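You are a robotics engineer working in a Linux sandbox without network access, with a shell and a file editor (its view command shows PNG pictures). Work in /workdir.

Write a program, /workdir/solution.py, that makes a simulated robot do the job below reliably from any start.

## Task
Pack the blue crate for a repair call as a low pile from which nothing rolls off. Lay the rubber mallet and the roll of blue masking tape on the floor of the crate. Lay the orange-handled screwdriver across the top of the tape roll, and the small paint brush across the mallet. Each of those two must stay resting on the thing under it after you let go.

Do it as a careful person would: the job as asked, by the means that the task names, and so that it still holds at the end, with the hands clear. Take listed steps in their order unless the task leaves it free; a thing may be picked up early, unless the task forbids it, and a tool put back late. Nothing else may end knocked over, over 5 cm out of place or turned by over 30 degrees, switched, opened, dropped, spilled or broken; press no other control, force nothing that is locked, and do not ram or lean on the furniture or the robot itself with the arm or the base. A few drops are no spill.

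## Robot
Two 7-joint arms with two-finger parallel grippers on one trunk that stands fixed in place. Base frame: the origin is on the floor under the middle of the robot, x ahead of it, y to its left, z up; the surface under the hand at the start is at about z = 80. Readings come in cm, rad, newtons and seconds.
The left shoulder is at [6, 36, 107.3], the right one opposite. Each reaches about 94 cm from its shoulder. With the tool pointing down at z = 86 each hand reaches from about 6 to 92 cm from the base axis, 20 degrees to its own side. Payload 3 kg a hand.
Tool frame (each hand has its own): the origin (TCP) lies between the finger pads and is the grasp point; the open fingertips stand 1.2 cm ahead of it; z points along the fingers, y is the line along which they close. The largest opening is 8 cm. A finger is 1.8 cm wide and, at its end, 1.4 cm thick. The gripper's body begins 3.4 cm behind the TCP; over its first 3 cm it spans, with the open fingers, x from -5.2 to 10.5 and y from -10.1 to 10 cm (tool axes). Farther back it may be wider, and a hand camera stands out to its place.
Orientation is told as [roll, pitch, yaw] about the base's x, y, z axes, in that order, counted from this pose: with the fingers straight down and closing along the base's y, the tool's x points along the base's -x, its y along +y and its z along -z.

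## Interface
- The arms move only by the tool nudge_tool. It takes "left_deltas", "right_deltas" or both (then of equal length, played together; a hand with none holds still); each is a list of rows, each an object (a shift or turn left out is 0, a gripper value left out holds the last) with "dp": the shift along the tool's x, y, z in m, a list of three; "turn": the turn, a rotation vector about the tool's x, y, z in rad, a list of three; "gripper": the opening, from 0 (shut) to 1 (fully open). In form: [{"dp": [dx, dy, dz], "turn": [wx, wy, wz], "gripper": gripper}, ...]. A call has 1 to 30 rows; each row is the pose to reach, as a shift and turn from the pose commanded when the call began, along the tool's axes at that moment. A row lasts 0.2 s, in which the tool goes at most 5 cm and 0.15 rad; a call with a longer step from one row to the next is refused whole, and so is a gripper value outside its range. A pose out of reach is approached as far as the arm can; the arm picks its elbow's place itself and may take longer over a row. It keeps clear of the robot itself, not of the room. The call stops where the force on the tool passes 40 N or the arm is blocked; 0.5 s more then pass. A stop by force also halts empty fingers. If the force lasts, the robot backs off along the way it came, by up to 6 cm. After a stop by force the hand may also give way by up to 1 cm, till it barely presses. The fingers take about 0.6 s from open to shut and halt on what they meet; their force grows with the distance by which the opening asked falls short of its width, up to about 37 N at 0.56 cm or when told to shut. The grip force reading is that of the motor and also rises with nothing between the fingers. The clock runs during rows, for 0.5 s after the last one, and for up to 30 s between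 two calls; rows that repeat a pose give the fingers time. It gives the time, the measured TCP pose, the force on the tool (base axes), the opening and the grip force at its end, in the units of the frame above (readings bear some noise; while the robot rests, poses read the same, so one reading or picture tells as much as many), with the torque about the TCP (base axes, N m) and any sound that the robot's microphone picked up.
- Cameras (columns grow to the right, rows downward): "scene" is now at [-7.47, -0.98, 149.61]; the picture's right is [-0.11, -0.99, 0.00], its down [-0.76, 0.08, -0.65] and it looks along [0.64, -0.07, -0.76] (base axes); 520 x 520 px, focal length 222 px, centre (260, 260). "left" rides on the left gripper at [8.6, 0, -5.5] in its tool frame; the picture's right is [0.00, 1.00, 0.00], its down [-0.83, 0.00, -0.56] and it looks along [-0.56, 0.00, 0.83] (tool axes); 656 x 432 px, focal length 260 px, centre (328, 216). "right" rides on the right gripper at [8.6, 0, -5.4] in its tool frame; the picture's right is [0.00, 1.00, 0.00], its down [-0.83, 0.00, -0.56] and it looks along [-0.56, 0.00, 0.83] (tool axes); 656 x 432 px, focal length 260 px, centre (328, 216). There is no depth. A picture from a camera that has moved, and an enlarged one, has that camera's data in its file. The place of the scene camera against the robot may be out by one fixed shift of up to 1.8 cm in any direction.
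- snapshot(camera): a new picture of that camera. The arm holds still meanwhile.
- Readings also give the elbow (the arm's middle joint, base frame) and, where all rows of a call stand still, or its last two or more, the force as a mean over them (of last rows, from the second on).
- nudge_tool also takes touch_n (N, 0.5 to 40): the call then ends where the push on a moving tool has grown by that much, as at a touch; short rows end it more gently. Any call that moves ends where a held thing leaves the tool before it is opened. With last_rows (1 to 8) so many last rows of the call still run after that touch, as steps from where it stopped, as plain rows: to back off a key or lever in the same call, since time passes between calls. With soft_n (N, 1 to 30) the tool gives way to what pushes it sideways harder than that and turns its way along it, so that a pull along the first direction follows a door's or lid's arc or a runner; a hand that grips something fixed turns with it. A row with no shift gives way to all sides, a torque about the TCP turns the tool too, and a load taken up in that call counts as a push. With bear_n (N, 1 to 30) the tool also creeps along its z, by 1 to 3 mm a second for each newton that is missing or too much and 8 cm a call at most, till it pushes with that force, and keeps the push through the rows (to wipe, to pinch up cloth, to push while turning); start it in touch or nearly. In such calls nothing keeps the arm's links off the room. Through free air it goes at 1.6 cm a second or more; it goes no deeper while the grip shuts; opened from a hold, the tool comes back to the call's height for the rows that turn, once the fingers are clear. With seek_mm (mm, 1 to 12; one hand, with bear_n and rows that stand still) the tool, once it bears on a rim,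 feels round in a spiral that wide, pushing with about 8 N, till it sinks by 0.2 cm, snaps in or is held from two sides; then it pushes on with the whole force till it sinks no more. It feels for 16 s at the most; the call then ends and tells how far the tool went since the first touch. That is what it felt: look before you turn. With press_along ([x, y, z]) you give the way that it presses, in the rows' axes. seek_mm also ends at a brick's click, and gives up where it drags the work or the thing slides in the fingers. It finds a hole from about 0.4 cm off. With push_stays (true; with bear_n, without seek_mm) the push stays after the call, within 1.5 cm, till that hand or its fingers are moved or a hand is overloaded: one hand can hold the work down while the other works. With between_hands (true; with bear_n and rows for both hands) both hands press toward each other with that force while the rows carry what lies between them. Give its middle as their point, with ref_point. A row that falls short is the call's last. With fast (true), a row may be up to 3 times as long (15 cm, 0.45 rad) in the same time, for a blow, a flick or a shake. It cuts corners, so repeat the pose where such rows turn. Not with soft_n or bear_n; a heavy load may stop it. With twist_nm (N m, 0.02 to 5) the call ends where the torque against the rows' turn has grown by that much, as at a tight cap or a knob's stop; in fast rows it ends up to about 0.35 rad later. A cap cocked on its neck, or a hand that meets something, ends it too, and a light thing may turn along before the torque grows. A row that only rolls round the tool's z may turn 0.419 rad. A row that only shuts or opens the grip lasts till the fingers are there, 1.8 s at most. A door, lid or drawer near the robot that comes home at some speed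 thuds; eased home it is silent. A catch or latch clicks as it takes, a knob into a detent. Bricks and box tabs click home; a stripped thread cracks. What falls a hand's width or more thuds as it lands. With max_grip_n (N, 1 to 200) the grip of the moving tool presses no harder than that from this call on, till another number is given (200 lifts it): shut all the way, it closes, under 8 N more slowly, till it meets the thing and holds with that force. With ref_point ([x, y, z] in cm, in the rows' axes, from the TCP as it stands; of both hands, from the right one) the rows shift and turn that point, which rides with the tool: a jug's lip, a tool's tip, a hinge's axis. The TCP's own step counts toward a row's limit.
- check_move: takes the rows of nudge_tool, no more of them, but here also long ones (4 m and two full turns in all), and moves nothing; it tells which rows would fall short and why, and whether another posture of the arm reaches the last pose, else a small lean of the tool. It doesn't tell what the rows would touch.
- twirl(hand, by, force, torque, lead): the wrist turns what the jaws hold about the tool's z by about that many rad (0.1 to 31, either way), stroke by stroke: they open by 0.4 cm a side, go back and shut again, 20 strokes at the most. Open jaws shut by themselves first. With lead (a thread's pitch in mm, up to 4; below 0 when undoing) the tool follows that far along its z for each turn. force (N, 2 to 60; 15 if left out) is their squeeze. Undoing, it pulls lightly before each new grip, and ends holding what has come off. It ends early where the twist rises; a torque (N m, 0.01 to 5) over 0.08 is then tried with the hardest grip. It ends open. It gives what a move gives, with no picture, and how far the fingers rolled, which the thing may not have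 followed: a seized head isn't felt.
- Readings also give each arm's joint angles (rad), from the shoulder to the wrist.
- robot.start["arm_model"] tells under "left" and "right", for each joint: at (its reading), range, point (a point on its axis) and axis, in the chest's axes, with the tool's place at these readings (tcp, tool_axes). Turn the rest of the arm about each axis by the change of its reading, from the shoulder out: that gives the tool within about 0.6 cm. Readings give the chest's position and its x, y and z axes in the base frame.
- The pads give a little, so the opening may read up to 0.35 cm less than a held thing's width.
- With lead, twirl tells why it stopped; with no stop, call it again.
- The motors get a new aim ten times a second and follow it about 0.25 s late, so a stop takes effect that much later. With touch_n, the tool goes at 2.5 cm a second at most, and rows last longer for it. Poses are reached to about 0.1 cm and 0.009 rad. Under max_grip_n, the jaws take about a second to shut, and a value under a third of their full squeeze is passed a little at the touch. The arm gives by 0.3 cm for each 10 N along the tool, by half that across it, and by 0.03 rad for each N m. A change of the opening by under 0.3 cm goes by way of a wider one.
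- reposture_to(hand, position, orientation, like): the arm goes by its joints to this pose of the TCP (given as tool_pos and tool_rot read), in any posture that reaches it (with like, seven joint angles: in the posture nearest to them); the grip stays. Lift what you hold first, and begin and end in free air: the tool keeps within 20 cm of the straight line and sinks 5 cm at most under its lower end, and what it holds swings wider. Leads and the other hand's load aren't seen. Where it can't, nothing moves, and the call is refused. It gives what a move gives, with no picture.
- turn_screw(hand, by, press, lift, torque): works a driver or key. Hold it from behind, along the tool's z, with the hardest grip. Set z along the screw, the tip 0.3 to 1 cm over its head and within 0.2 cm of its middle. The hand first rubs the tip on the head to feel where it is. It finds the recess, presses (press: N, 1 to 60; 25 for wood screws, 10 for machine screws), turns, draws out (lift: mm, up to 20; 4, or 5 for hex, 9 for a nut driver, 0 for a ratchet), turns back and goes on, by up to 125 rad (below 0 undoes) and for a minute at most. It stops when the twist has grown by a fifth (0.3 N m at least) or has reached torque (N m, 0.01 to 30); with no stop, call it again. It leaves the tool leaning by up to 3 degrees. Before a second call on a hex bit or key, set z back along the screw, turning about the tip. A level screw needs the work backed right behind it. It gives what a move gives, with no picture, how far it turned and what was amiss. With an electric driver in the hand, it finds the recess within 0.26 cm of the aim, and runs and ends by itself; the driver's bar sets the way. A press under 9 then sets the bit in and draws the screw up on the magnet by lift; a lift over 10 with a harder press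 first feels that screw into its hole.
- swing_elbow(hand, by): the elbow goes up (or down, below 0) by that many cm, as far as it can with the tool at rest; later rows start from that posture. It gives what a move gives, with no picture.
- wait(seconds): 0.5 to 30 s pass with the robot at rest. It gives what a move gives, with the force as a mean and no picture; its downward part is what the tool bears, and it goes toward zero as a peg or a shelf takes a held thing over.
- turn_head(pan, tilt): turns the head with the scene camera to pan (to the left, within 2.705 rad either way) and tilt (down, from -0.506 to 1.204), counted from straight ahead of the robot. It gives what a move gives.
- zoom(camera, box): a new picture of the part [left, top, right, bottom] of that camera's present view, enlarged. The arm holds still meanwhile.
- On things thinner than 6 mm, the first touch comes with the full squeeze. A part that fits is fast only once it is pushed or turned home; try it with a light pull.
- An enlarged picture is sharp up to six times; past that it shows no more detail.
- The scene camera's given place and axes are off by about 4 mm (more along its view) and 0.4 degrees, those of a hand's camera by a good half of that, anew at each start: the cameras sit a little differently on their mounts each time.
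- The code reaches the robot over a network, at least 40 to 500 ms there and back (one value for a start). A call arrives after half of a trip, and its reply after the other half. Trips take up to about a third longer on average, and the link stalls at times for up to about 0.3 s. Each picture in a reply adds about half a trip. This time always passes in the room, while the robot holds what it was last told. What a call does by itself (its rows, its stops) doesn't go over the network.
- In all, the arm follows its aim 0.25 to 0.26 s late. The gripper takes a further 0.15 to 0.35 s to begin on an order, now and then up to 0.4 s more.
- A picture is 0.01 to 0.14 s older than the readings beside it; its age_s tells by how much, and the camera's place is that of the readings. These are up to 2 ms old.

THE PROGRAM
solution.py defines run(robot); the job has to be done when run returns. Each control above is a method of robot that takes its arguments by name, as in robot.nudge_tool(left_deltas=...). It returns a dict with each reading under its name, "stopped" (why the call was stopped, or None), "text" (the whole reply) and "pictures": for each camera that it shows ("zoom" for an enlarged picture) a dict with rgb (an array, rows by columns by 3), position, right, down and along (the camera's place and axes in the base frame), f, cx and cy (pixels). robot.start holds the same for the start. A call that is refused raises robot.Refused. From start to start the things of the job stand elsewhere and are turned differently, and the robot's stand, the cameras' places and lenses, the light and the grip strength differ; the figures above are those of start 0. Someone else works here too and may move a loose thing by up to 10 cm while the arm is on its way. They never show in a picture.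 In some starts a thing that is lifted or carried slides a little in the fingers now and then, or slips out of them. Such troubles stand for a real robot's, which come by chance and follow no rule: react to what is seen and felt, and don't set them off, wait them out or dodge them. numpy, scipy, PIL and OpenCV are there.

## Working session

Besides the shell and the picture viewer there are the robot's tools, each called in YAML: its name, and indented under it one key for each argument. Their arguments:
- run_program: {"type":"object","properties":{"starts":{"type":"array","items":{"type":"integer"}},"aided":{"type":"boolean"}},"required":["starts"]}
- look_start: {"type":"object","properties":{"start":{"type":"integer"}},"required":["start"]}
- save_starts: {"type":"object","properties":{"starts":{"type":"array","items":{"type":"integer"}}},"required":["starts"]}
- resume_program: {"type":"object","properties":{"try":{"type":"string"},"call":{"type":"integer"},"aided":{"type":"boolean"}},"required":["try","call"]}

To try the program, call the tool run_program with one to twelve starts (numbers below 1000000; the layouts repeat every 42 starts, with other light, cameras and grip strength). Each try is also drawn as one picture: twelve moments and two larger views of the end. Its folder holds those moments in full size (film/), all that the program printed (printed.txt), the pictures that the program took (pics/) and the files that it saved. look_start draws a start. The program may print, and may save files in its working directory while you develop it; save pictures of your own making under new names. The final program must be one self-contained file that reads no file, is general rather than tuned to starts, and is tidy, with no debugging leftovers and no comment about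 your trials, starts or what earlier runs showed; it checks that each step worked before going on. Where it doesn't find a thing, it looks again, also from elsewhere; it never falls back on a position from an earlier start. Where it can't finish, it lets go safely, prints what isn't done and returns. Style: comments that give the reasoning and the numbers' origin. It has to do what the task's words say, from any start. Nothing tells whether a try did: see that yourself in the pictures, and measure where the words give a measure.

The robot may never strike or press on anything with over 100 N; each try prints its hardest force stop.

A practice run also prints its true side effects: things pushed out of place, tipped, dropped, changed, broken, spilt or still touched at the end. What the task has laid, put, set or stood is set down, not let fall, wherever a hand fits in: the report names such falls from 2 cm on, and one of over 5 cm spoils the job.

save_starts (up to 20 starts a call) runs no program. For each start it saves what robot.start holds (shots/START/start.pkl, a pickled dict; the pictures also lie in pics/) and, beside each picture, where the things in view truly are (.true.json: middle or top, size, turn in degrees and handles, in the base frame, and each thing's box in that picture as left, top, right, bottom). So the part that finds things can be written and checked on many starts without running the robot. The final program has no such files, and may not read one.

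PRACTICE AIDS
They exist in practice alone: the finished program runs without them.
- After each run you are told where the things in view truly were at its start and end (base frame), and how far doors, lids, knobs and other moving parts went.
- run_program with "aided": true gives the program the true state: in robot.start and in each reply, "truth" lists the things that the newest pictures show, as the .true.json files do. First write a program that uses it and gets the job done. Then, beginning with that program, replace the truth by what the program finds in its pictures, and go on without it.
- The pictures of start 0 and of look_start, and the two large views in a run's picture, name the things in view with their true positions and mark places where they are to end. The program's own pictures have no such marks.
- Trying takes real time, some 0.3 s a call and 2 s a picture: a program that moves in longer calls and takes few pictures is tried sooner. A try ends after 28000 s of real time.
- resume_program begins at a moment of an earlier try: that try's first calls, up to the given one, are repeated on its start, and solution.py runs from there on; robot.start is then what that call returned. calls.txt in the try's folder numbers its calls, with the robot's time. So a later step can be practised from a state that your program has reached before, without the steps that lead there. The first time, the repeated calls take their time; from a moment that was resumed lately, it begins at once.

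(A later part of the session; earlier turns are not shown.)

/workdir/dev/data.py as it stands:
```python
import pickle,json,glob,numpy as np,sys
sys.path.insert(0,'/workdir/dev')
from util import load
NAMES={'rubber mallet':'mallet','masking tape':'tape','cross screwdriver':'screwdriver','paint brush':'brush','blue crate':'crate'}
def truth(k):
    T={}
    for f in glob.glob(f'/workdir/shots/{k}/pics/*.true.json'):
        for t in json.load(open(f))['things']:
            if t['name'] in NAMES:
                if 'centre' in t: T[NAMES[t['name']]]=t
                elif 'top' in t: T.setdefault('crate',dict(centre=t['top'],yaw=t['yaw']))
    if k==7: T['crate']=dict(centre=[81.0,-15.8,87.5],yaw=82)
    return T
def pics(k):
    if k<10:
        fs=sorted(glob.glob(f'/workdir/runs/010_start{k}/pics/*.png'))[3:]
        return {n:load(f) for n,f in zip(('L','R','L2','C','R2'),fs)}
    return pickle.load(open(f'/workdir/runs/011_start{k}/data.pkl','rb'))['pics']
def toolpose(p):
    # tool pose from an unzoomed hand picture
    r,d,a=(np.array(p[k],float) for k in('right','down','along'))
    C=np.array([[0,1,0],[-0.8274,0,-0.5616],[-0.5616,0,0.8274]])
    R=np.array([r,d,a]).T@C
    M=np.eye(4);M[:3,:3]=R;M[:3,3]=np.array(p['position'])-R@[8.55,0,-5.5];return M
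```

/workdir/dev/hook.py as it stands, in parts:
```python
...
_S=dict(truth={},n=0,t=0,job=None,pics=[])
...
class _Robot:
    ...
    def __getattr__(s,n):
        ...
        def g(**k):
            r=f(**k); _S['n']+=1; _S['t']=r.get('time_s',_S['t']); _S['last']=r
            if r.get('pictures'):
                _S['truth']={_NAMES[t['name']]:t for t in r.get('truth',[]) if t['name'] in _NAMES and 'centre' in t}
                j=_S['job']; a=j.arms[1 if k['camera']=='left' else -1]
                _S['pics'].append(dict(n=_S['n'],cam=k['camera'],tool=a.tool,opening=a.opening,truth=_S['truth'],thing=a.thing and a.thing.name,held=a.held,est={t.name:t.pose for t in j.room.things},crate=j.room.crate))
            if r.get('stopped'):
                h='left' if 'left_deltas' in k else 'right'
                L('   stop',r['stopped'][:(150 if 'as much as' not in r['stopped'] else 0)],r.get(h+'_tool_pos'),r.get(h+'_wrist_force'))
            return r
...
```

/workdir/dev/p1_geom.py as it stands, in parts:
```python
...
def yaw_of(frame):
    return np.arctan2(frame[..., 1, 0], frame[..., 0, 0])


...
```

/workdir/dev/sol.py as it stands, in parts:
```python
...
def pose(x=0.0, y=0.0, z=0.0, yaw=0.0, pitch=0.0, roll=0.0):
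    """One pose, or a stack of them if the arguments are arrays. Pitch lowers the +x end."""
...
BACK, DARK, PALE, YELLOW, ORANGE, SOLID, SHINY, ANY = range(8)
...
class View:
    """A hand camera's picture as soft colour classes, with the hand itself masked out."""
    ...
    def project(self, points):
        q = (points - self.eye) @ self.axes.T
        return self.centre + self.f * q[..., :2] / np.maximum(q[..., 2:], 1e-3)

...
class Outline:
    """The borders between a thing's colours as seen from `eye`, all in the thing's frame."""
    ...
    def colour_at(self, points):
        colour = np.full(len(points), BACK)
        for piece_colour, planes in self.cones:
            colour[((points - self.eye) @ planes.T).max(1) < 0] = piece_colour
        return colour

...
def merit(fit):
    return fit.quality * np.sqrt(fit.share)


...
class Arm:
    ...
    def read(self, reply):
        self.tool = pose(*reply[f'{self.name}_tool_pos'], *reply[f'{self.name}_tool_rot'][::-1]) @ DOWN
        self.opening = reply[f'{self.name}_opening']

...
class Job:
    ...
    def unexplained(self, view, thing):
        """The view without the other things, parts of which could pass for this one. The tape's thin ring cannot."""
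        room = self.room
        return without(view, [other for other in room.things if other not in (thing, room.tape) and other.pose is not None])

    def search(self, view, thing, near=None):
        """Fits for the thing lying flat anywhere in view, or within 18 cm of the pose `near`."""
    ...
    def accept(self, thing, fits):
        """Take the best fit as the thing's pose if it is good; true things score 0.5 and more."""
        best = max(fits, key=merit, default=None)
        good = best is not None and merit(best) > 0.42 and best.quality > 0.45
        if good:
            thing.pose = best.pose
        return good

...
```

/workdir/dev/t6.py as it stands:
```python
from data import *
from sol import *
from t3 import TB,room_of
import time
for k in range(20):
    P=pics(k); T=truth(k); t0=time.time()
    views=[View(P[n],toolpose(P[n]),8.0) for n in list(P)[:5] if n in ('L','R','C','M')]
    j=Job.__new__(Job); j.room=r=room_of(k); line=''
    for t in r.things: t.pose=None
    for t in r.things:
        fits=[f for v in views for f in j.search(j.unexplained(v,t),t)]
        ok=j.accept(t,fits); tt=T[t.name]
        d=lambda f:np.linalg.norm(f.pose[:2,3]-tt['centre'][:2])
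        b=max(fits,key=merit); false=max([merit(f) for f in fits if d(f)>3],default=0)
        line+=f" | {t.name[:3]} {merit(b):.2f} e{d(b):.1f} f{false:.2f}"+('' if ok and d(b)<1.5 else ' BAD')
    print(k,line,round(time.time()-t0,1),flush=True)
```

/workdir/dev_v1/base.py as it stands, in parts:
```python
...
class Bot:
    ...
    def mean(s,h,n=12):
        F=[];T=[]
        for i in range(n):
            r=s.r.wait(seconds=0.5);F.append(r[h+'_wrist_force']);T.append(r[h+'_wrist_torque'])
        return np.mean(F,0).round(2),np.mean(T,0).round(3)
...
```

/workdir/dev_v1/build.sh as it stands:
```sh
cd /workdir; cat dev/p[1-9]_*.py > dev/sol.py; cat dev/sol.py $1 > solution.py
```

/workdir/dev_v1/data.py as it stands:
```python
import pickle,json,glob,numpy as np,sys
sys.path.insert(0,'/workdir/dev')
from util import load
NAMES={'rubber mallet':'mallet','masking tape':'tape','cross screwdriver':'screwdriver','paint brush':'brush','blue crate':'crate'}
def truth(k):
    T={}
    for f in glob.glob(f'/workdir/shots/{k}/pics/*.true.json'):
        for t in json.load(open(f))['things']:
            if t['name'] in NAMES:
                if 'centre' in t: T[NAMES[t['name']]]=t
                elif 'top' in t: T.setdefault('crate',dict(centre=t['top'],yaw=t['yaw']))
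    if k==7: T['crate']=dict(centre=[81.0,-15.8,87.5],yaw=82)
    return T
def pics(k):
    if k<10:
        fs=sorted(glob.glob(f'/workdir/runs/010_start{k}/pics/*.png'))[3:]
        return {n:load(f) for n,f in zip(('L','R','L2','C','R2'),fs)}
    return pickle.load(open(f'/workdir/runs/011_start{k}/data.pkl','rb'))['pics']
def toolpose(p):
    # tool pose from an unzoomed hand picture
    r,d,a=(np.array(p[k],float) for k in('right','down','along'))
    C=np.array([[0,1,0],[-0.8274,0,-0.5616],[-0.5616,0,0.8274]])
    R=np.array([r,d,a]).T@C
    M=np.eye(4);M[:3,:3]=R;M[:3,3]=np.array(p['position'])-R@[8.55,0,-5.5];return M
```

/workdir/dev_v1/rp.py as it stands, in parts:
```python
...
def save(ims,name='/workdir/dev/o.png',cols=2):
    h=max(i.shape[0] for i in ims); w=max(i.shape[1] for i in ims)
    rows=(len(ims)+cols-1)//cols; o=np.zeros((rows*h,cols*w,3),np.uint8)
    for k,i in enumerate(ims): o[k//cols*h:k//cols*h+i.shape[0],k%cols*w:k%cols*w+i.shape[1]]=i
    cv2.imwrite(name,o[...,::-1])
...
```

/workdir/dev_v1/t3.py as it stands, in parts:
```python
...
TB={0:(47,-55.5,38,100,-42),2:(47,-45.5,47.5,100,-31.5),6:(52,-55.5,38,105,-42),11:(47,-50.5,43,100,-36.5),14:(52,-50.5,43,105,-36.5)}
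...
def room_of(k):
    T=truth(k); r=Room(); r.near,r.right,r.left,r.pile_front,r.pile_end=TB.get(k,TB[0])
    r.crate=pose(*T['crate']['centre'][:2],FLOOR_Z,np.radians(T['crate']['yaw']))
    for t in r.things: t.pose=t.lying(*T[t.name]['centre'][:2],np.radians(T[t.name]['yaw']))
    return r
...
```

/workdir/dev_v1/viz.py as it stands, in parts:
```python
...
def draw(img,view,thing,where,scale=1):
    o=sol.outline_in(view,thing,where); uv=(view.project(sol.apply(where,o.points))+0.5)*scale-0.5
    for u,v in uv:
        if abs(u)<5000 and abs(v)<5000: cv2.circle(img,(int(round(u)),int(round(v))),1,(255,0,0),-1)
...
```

View /workdir/dev/o.png

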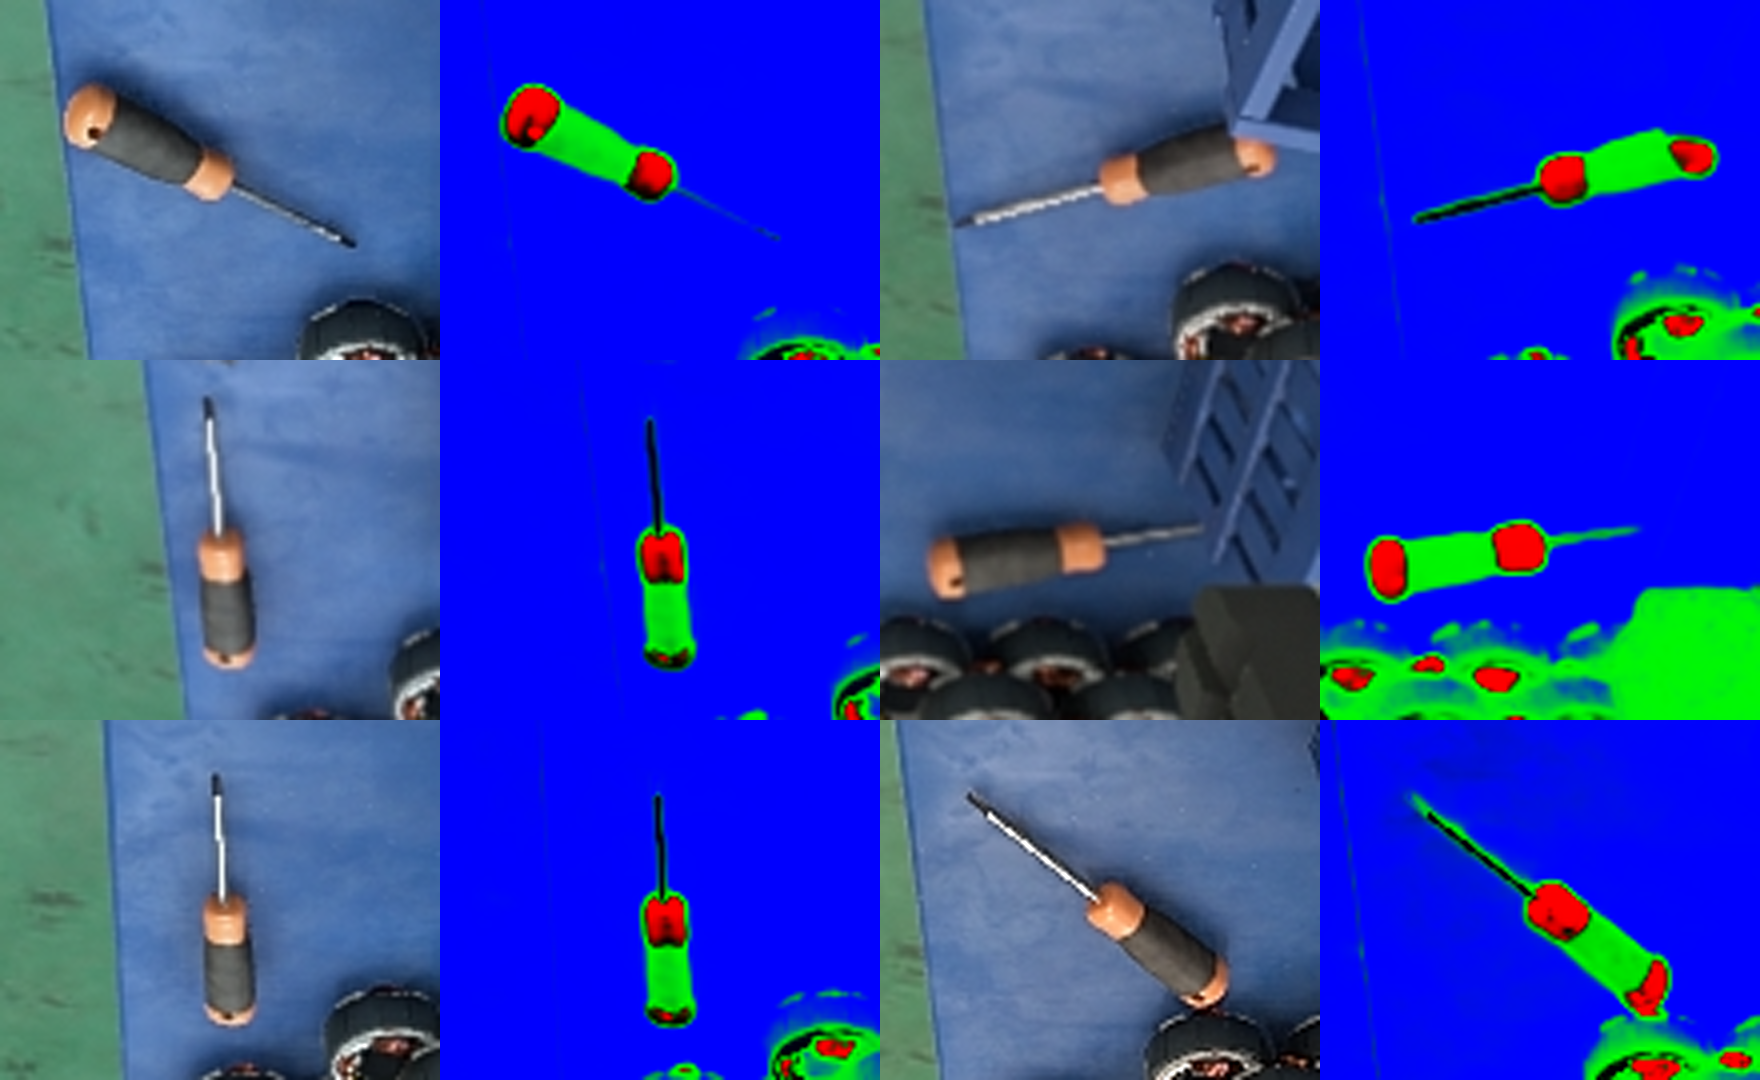

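```bash
cd /workdir/dev && cat > t7.py <<'EOF'
from data import *
import sol
from sol import *
from t3 import TB,room_of
import sys
OFF=eval(sys.argv[1])
def probes(self, stride):
    points = np.concatenate([(self.points + d * self.normals)[k % stride::stride] for k, d in enumerate(OFF)])
    colour = self.colour_at(points)
    points, colour = points[colour != ANY], colour[colour != ANY]
    weight = 1 / np.sqrt(np.bincount(colour)[colour])
    weight[colour==SOLID]*=float(sys.argv[2])
    back = (colour == BACK) | (colour == SHINY)
    weight[back] *= weight[~back].sum() / weight[back].sum()
    return points, colour, weight / weight.sum()
Outline.probes=probes
res={}
for k in range(20):
    P=pics(k); T=truth(k)
    views=[View(P[n],toolpose(P[n]),8.0) for n in P if n in ('L','R','C')]
    j=Job.__new__(Job); j.room=r=room_of(k)
    for t in r.things: t.pose=None
    for t in (r.mallet,r.tape,r.brush,r.screwdriver):
        fits=[f for v in views for f in j.search(j.unexplained(v,t),t)]
        ok=j.accept(t,fits); tt=T[t.name]
        d=lambda f:np.linalg.norm(f.pose[:2,3]-tt['centre'][:2])
        res.setdefault(t.name,[]).append((max([merit(f) for f in fits if d(f)<1.5],default=0),max([merit(f) for f in fits if d(f)>3],default=0)))
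print(OFF,sys.argv[2],{n:(np.min(np.array(v)[:,0]).round(2),np.mean(np.array(v)[:,0]).round(2),np.max(np.array(v)[:,1]).round(2),np.min(-np.diff(v)).round(2)) for n,v in res.items()}.__repr__().replace('np.float64',''))
EOF
(python3 t7.py "(-0.7,-0.17,0.35,0.8)" 1; python3 t7.py "(-0.8,-0.3,0.4,0.9)" 0.5 )& (python3 t7.py "(-0.8,-0.3,0.4,0.9)" 1;  python3 t7.py "(-0.9,-0.25,0.4,0.9)" 0.5); wait
```

```text
(-0.8, -0.3, 0.4, 0.9) 1 {'mallet': ((0.64), (0.78), (0.17), (0.53)), 'tape': ((0.9), (0.97), (0.78), (0.2)), 'brush': ((0.66), (0.83), (0.46), (0.3)), 'screwdriver': ((0.56), (0.68), (0.49), (0.08))}
(-0.7, -0.17, 0.35, 0.8) 1 {'mallet': ((0.6), (0.72), (0.15), (0.5)), 'tape': ((0.86), (0.95), (0.5), (0.42)), 'brush': ((0.6), (0.78), (0.41), (0.29)), 'screwdriver': ((0.48), (0.58), (0.43), (0.07))}
(-0.9, -0.25, 0.4, 0.9) 0.5 {'mallet': ((0.64), (0.77), (0.17), (0.53)), 'tape': ((0.85), (0.96), (0.65), (0.27)), 'brush': ((0.65), (0.82), (0.45), (0.31)), 'screwdriver': ((0.56), (0.67), (0.56), (0.06))}
(-0.8, -0.3, 0.4, 0.9) 0.5 {'mallet': ((0.64), (0.78), (0.17), (0.53)), 'tape': ((0.9), (0.97), (0.78), (0.2)), 'brush': ((0.66), (0.83), (0.46), (0.3)), 'screwdriver': ((0.54), (0.68), (0.58), (0.04))}
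```

```bash
cd /workdir/dev && python3 - <<'EOF'
from data import *
from rp import *
from t3 import room_of
ims=[]
for k in (2,6,10,12,13,16,11,1):
    P=pics(k); T=truth(k); ns=[n for n in P if n in ('L','R','C')]
    j=Job.__new__(Job); j.room=r=room_of(k); t=r.screwdriver; tt=T[t.name]; best=None
    for n in ns:
        v=View(P[n],toolpose(P[n]),8.0)
        for f in j.search(j.unexplained(v,t),t):
            if np.linalg.norm(f.pose[:2,3]-tt['centre'][:2])>3 and (best is None or merit(f)>merit(best[0])): best=(f,v,P[n]['rgb'])
    f,v,rgb=best; print(k,round(merit(f),2),round(f.quality,2),f.pose[:3,3].round(1),np.degrees(yaw_of(f.pose)).round(),tt['centre'],tt['yaw'])
    im=cv2.resize(rgb,None,fx=3,fy=3); viz.draw(im,v,t,f.pose,3); u,vv=(v.project(f.pose[:3,3])*3).astype(int)
    ims.append(im[max(0,vv-180):vv+180,max(0,u-220):u+220])
save(ims,cols=4)
EOF
```

```text
2 0.4 0.4 [ 78.1 -21.7  81.3] 147.0 [87.2, -27.0, 81.5] -28.0
6 0.4 0.4 [ 94.2 -53.9  81.3] -101.0 [97.0, -43.8, 81.5] 78.0
10 0.41 0.41 [ 58.8 -40.6  81.4] -178.0 [69.0, -40.4, 81.5] 3.0
12 0.43 0.43 [ 83.7 -30.9  81.3] 61.0 [78.9, -40.8, 81.5] -114.0
13 0.43 0.43 [ 95.3 -36.9  81.3] -76.0 [93.1, -26.6, 81.5] 100.0
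16 0.42 0.42 [ 88.1 -53.3  81.3] -99.0 [89.6, -43.1, 81.5] 79.0
11 0.39 0.39 [ 78.  -50.3  81.3] -139.0 [85.4, -43.5, 81.5] 42.0
1 0.38 0.38 [ 69.5 -55.6  81.3] -146.0 [78.3, -49.7, 81.5] 34.0
```

View /workdir/dev/o.png

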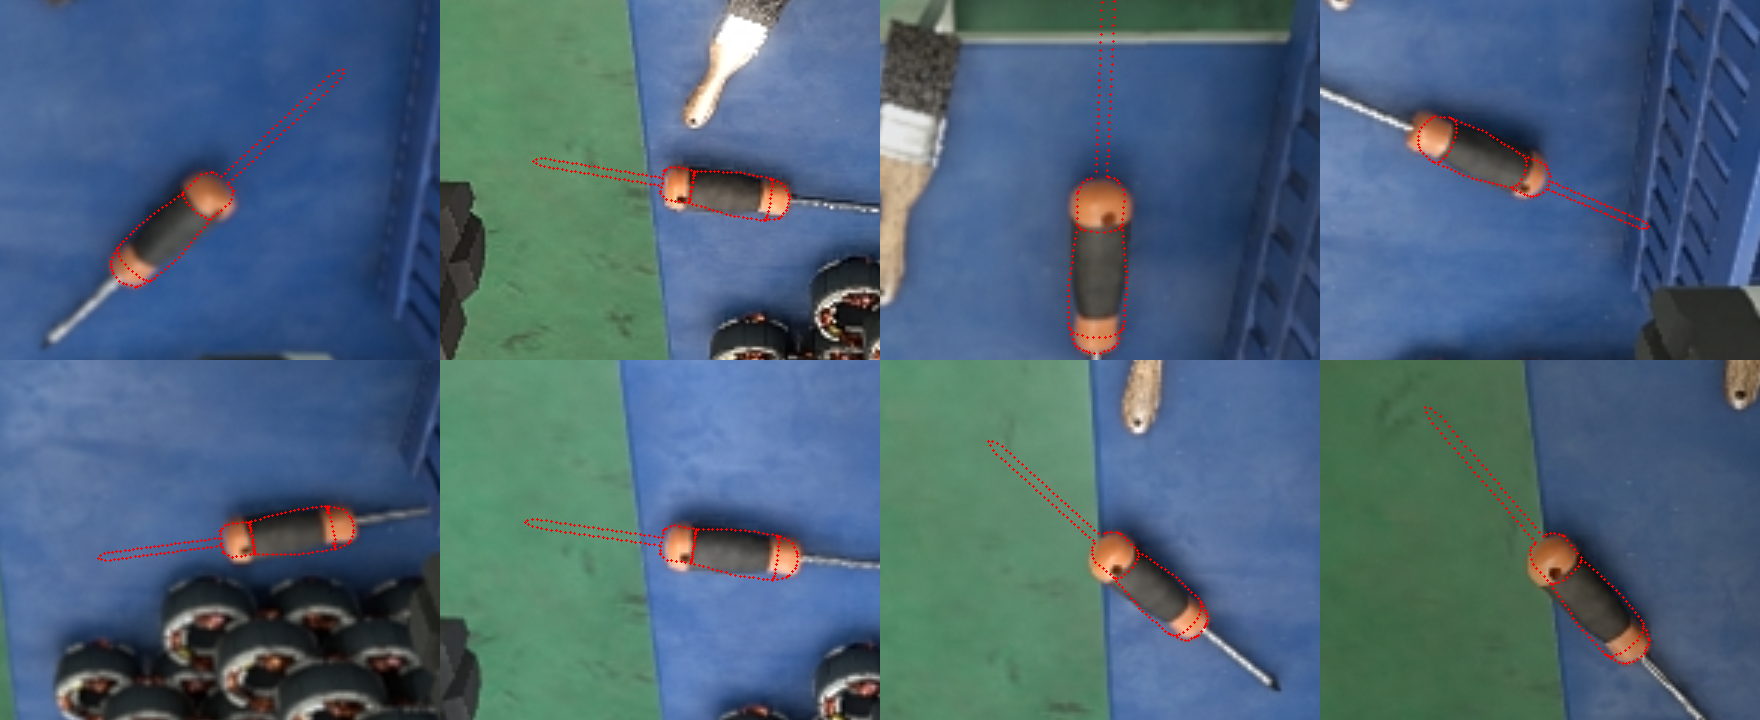

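```bash
cd /workdir/dev && python3 - <<'EOF'
h=open('hook.py').read()
h=h.replace("            r=f(**k); _S['n']+=1;","            if _S['t']>800: raise KeyError('dev time cap')\n            r=f(**k); _S['n']+=1;")
open('hook.py','w').write(h)
EOF
bash build.sh dev/hook.py
```

```text
(no output)
```

run_program:
  starts: [0,1,5,8,9,14]
  aided: true

```text
start 0: the program ran to its end; ended at 350 s after 165 calls; force stops 0; side effects: none; picture: runs/013_start0/film.png
truly, at the start (base frame, cm): rubber mallet middle [65.9, 20.0, 82.9], turned -180.0 degrees; blue crate top [62.2, -8.6, 80.6], turned 80.0 degrees; masking tape middle [65.9, 32.0, 81.2], turned 90.0 degrees; cross screwdriver middle [97.1, -46.9, 81.5], turned 0.0 degrees; paint brush middle [59.4, -35.2, 80.6], turned -172.0 degrees; blue crate middle [62.2, -8.6, 87.5], turned 80.0 degrees; wound stator middle [104.4, 19.8, 93.5], turned 180.0 degrees; wound stator middle [104.3, 15.4, 97.2], turned -180.0 degrees; wound stator middle [104.4, 24.2, 89.8], turned 90.0 degrees
truly, at the end (base frame, cm): rubber mallet middle [66.6, -8.7, 83.5], turned -121.0 degrees; blue crate top [62.2, -8.6, 80.6], turned 80.0 degrees; masking tape middle [61.4, -0.3, 81.8], turned -172.0 degrees; cross screwdriver middle [58.9, 2.4, 84.0], turned 129.0 degrees; paint brush middle [64.1, -12.8, 84.4], turned 151.0 degrees
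Trying again: the brush is not where it was.
Packed: mallet and tape on the floor of the crate, screwdriver on the tape, brush on the mallet.

start 1: the program ran to its end; ended at 352 s after 178 calls; force stops 0; side effects: none; picture: runs/013_start1/film.png
truly, at the start (base frame, cm): rubber mallet middle [71.0, 19.2, 82.9], turned 3.0 degrees; blue crate top [73.8, -13.2, 80.6], turned 148.0 degrees; masking tape middle [76.1, 32.0, 81.2], turned 90.0 degrees; cross screwdriver middle [78.3, -49.7, 81.5], turned 34.0 degrees; paint brush middle [53.3, -42.5, 80.6], turned 173.0 degrees; blue crate middle [73.8, -13.2, 87.5], turned 148.0 degrees
truly, at the end (base frame, cm): rubber mallet middle [71.4, -16.6, 83.5], turned -11.0 degrees; blue crate top [73.8, -13.2, 80.6], turned 148.0 degrees; masking tape middle [69.0, -8.0, 81.8], turned -169.0 degrees; cross screwdriver middle [72.7, -7.1, 84.0], turned 10.0 degrees; paint brush middle [75.5, -18.1, 84.2], turned 80.0 degrees
Packed: mallet and tape on the floor of the crate, screwdriver on the tape, brush on the mallet.

start 5: the program ran to its end; ended at 573 s after 301 calls; force stops 0; side effects: none; picture: runs/013_start5/film.png
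truly, at the start (base frame, cm): rubber mallet middle [77.8, 15.9, 82.9], turned 9.0 degrees; blue crate top [65.1, -18.1, 80.6], turned -105.0 degrees; masking tape middle [81.9, 31.2, 81.2], turned -80.0 degrees; cross screwdriver middle [92.7, -45.8, 81.5], turned -65.0 degrees; paint brush middle [52.8, -53.5, 80.6], turned 174.0 degrees; blue crate middle [65.1, -18.1, 87.5], turned -105.0 degrees; wound stator middle [104.3, 15.4, 97.2], turned -180.0 degrees; wound stator middle [104.4, 11.0, 100.9], turned 88.0 degrees; wound stator middle [104.4, 19.8, 93.5], turned 180.0 degrees; wound stator middle [104.5, 6.6, 104.6], turned 91.0 degrees; wound stator middle [104.5, 11.0, 93.5], turned 88.0 degrees; wound stator middle [104.3, 6.6, 97.2], turned 91.0 degrees; wound stator middle [104.3, 15.4, 89.8], turned 90.0 degrees; wound stator middle [104.4, 24.2, 89.8], turned 90.0 degrees; wound stator middle [104.4, 2.2, 100.9], turned 89.0 degrees; wound stator middle [104.5, 2.2, 108.3], turned 179.0 degrees
truly, at the end (base frame, cm): rubber mallet middle [61.0, -16.1, 83.5], turned -84.0 degrees; blue crate top [65.1, -18.1, 80.6], turned -105.0 degrees; masking tape middle [69.4, -10.9, 81.8], turned 9.0 degrees; cross screwdriver middle [69.9, -13.9, 83.7], turned -77.0 degrees; paint brush middle [61.2, -20.6, 84.4], turned 7.0 degrees
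Trying again: the screwdriver slipped out of the fingers.
Trying again: the hand touched something on its way down to the screwdriver.
Trying again: the hand touched something on its way down to the screwdriver.
Trying again: the hand touched something on its way down to the screwdriver.
Packed: mallet and tape on the floor of the crate, screwdriver on the tape, brush on the mallet.

start 8: the program ran to its end; ended at 332 s after 159 calls; force stops 0; side effects: none; picture: runs/013_start8/film.png
truly, at the start (base frame, cm): rubber mallet middle [66.8, 20.0, 82.9], turned -180.0 degrees; blue crate top [74.0, -11.2, 80.6], turned 119.0 degrees; masking tape middle [66.8, 32.0, 81.2], turned 90.0 degrees; cross screwdriver middle [75.8, -42.7, 81.5], turned -21.0 degrees; paint brush middle [51.9, -48.2, 80.6], turned -70.0 degrees; blue crate middle [74.0, -11.2, 87.5], turned 119.0 degrees
truly, at the end (base frame, cm): rubber mallet middle [77.8, -9.3, 83.5], turned -82.0 degrees; blue crate top [74.0, -11.2, 80.6], turned 119.0 degrees; masking tape middle [68.2, -5.4, 81.8], turned 60.0 degrees; cross screwdriver middle [68.1, -8.4, 84.1], turned -91.0 degrees; paint brush middle [78.4, -12.4, 84.3], turned -171.0 degrees
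Trying again: there is less room for the hand at the screwdriver than it seemed.
Packed: mallet and tape on the floor of the crate, screwdriver on the tape, brush on the mallet.

start 9: the program ran to its end; ended at 587 s after 296 calls; force stops 0; side effects: none; picture: runs/013_start9/film.png
truly, at the start (base frame, cm): rubber mallet middle [82.3, 25.3, 82.9], turned -97.0 degrees; blue crate top [76.1, -23.3, 80.6], turned -1.0 degrees; masking tape middle [59.3, 10.1, 81.2], turned -9.0 degrees; cross screwdriver middle [91.7, -51.9, 81.5], turned -178.0 degrees; paint brush middle [71.5, -49.6, 80.6], turned -20.0 degrees; blue crate middle [76.1, -23.3, 87.5], turned -1.0 degrees
truly, at the end (base frame, cm): rubber mallet middle [76.4, -19.2, 83.5], turned -23.0 degrees; blue crate top [76.1, -23.3, 80.6], turned -1.0 degrees; masking tape middle [69.0, -24.8, 81.8], turned 109.0 degrees; cross screwdriver middle [72.1, -27.1, 84.0], turned -30.0 degrees; paint brush middle [71.5, -49.6, 80.6], turned -20.0 degrees
Trying again: the tape slipped out of the fingers.
Trying again: the tape slipped out of the fingers.
Trying again: the hand touched something on its way down to the screwdriver.
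Trying again: the hand touched something on its way down to the screwdriver.
Trying again: the hand touched something on its way down to the screwdriver.
Trying again: the hand touched something on its way down to the screwdriver.
Trying again: the hand touched something on its way down to the screwdriver.
Trying again: the hand touched something on its way down to the screwdriver.
Trying again: the hand touched something on its way down to the screwdriver.
Trying again: the hand touched something on its way down to the screwdriver.
Trying again: the hand touched something on its way down to the screwdriver.
Trying again: the hand touched something on its way down to the screwdriver.
Trying again: the hand touched something on its way down to the screwdriver.
Trying again: the hand touched something on its way down to the screwdriver.
Not finished: too many setbacks with the screwdriver. Not in place: screwdriver, brush.

start 14: the program ran to its end; ended at 548 s after 260 calls; force stops 0; side effects: none; picture: runs/013_start14/film.png
truly, at the start (base frame, cm): rubber mallet middle [81.3, 21.8, 82.9], turned 176.0 degrees; blue crate top [78.6, -12.7, 80.6], turned -102.0 degrees; masking tape middle [92.6, 37.6, 81.2], turned -5.0 degrees; cross screwdriver middle [94.0, -42.3, 81.5], turned 8.0 degrees; paint brush middle [58.1, -45.1, 80.6], turned 28.0 degrees; blue crate middle [78.6, -12.7, 87.5], turned -102.0 degrees
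truly, at the end (base frame, cm): rubber mallet middle [74.3, -12.3, 83.5], turned 57.0 degrees; masking tape middle [79.7, -21.1, 81.8], turned 88.0 degrees; cross screwdriver middle [81.7, -23.7, 84.0], turned -55.0 degrees; paint brush middle [76.4, -9.7, 84.3], turned 148.0 degrees
Trying again: the mallet slipped out of the fingers.
Trying again: the mallet lies elsewhere now.
Trying again: the tape slipped out of the fingers.
Trying again: the screwdriver lies elsewhere now.
Trying again: the brush slipped out of the fingers.
Packed: mallet and tape on the floor of the crate, screwdriver on the tape, brush on the mallet.
```

```bash
cd /workdir/runs; tail -qn1 013_*/log.txt; for k in 0 1 5 8 9 14; do echo "== $k"; grep -E "crossing|see brush" 013_start$k/log.txt | tail -8 | cut -c1-170; done
```

```text
[165 350s] END real 762 tries {'mallet': (2, 1), 'tape': (1, 1), 'screwdriver': (1, 1), 'brush': (3, 1)}
[178 352s] END real 777 tries {'mallet': (2, 1), 'tape': (2, 1), 'screwdriver': (1, 1), 'brush': (1, 1)}
[260 548s] END real 1179 tries {'mallet': (5, 2), 'tape': (2, 1), 'screwdriver': (2, 1), 'brush': (2, 1)}
[301 573s] END real 1283 tries {'mallet': (2, 2), 'tape': (1, 1), 'screwdriver': (9, 4), 'brush': (1, 1)}
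[159 332s] END real 721 tries {'mallet': (1, 1), 'tape': (1, 1), 'screwdriver': (3, 1), 'brush': (1, 1)}
[296 586s] END real 1217 tries {'mallet': (2, 1), 'tape': (3, 1), 'screwdriver': (15, 1), 'brush': (0, 0)}
== 0
[128 286s]  see brush True q0.88/0.53 n1 (62.40,-39.66,80.61 y-132.1 p0.5 r0.2) ERR s-0.10 l-0.09 y-0.1 tz80.6 tilt0
[131 290s]  see brush True q0.88/1.00 n1 (62.55,-39.64,80.61 y-131.8 p0.1 r0.0) ERR s-0.22 l0.01 y0.2 tz80.6 tilt0
[134 298s]  see brush True q0.87/1.00 n1 (62.56,-39.63,80.61 y-132.0 p-0.9 r0.0) ERR s-0.23 l0.01 y0.0 tz80.6 tilt0
[149 325s]  crossing [1.08 3.88] true [0.64 4.77] (65.44,-13.55,84.10 y151.3 p2.1 r1.4)
[151 326s]  crossing [0.6  3.87] true [0.05 4.75] (65.05,-13.32,84.09 y151.7 p1.9 r1.3)
[153 327s]  crossing [0.48 3.92] true [-0.03  4.8 ] (64.91,-13.31,84.08 y151.7 p1.9 r1.1)
[160 337s]  see brush True q0.79/0.82 n1 (64.42,-12.82,84.22 y150.7 p8.8 r1.1) ERR s-0.29 l-0.14 y-0.3 tz84.4 tilt11
[164 344s]  see brush True q0.81/0.76 n1 (64.33,-12.73,84.26 y150.7 p8.2 r0.8) ERR s-0.17 l-0.17 y-0.3 tz84.4 tilt11
== 1
[9 12s]  see brush True q0.74/1.00 n8 (53.11,-42.57,80.61 y173.2 p-0.0 r0.3) ERR s0.18 l0.09 y0.2 tz80.6 tilt0
[144 293s]  see brush True q0.74/0.98 n1 (53.43,-42.40,80.62 y172.4 p-0.7 r-0.0) ERR s-0.12 l-0.11 y-0.6 tz80.6 tilt0
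[147 300s]  see brush True q0.76/0.94 n1 (53.37,-42.35,80.62 y172.5 p0.2 r-0.0) ERR s-0.05 l-0.15 y-0.5 tz80.6 tilt0
[162 327s]  crossing [0.22 4.  ] true [0.2  4.22] (75.63,-17.53,84.30 y78.4 p-1.6 r-1.9)
[164 328s]  crossing [0.4  3.96] true [0.51 4.18] (75.55,-17.69,84.30 y78.5 p-2.1 r-1.9)
[166 329s]  crossing [0.49 3.98] true [0.61 4.2 ] (75.58,-17.78,84.30 y78.5 p-2.4 r-1.9)
[173 339s]  see brush True q0.74/0.77 n1 (75.47,-18.30,84.32 y79.7 p-12.9 r-3.3) ERR s-0.20 l-0.00 y-0.3 tz84.2 tilt13
[177 346s]  see brush True q0.74/0.76 n1 (75.46,-18.29,84.34 y79.3 p-11.3 r-4.2) ERR s-0.20 l0.00 y-0.7 tz84.2 tilt13
== 5
[9 12s]  see brush True q0.85/1.00 n9 (52.39,-54.15,80.62 y173.8 p-0.0 r0.4) ERR s0.34 l0.69 y-0.2 tz80.6 tilt0
[268 508s]  see brush True q0.75/1.00 n1 (52.85,-53.52,80.63 y173.6 p0.6 r-0.0) ERR s-0.05 l0.02 y-0.4 tz80.6 tilt0
[271 515s]  see brush True q0.76/1.00 n1 (52.87,-53.59,80.66 y174.8 p1.6 r0.0) ERR s-0.08 l0.08 y0.8 tz80.6 tilt0
[287 546s]  crossing [1.21 3.65] true [1.09 4.61] (59.89,-20.66,84.29 y8.6 p3.2 r-2.3)
[289 547s]  crossing [0.51 3.44] true [0.37 4.49] (60.44,-20.45,84.32 y9.3 p4.3 r-2.0)
[296 560s]  see brush True q0.79/0.87 n1 (61.43,-20.51,84.30 y6.5 p14.9 r-1.7) ERR s0.23 l0.06 y-0.5 tz84.4 tilt8
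[300 568s]  see brush True q0.86/0.70 n1 (60.86,-20.79,84.45 y6.7 p7.9 r-0.5) ERR s-0.36 l-0.15 y-0.3 tz84.4 tilt8
== 8
[9 14s]  see brush True q0.83/1.00 n9 (51.90,-47.33,80.60 y-70.3 p0.7 r-0.1) ERR s-0.82 l0.30 y-0.3 tz80.6 tilt0
[125 269s]  see brush True q0.80/1.00 n1 (51.78,-48.09,80.61 y-70.1 p-0.4 r-0.0) ERR s-0.14 l-0.08 y-0.1 tz80.6 tilt0
[128 277s]  see brush True q0.81/1.00 n1 (51.83,-48.20,80.58 y-70.1 p-1.5 r-0.0) ERR s-0.03 l-0.07 y-0.1 tz80.6 tilt0
[143 306s]  crossing [0.66 3.  ] true [0.47 3.11] (78.94,-12.26,83.99 y-170.7 p1.4 r1.1)
[145 308s]  crossing [0.56 3.11] true [0.36 3.19] (78.86,-12.32,84.00 y-170.7 p1.6 r1.0)
[147 309s]  crossing [0.43 3.13] true [0.26 3.18] (78.73,-12.32,84.00 y-170.7 p1.5 r1.0)
[154 318s]  see brush True q0.87/0.86 n1 (78.60,-12.19,84.07 y-170.8 p7.7 r0.9) ERR s-0.23 l-0.18 y0.2 tz84.3 tilt11
[158 325s]  see brush True q0.87/0.82 n1 (78.51,-12.22,84.08 y-170.8 p6.8 r0.5) ERR s-0.14 l-0.16 y0.2 tz84.3 tilt11
== 9
[9 14s]  see brush True q0.73/1.00 n9 (71.28,-49.70,80.60 y-19.9 p0.8 r-0.0) ERR s-0.17 l-0.17 y0.1 tz80.6 tilt0
== 14
[185 410s]  see brush True q0.83/0.95 n1 (57.93,-45.16,80.61 y28.2 p0.3 r-0.0) ERR s-0.18 l0.03 y0.2 tz80.6 tilt0
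[198 432s]  see brush True q0.78/1.00 n10 (60.46,-43.95,80.60 y16.4 p0.2 r-0.0) ERR s-0.24 l0.02 y0.4 tz80.6 tilt0
[228 485s]  see brush True q0.84/1.00 n1 (60.45,-43.91,80.62 y16.3 p0.2 r-0.0) ERR s-0.24 l0.06 y0.3 tz80.6 tilt0
[231 492s]  see brush True q0.83/0.94 n1 (60.51,-43.89,80.61 y16.4 p0.2 r-0.0) ERR s-0.18 l0.06 y0.4 tz80.6 tilt0
[246 520s]  crossing [0.35 2.96] true [0.29 3.4 ] (76.38,-9.67,84.14 y148.3 p-3.6 r-0.5)
[248 522s]  crossing [0.45 3.04] true [0.43 3.36] (76.50,-9.69,84.16 y148.3 p-3.6 r-0.5)
[255 534s]  see brush True q0.77/0.74 n1 (76.61,-9.79,84.28 y147.8 p8.8 r-0.4) ERR s-0.23 l-0.04 y-0.2 tz84.3 tilt8
[259 542s]  see brush True q0.77/0.72 n1 (76.60,-9.75,84.30 y147.5 p9.0 r-1.2) ERR s-0.20 l-0.07 y-0.5 tz84.3 tilt8
```

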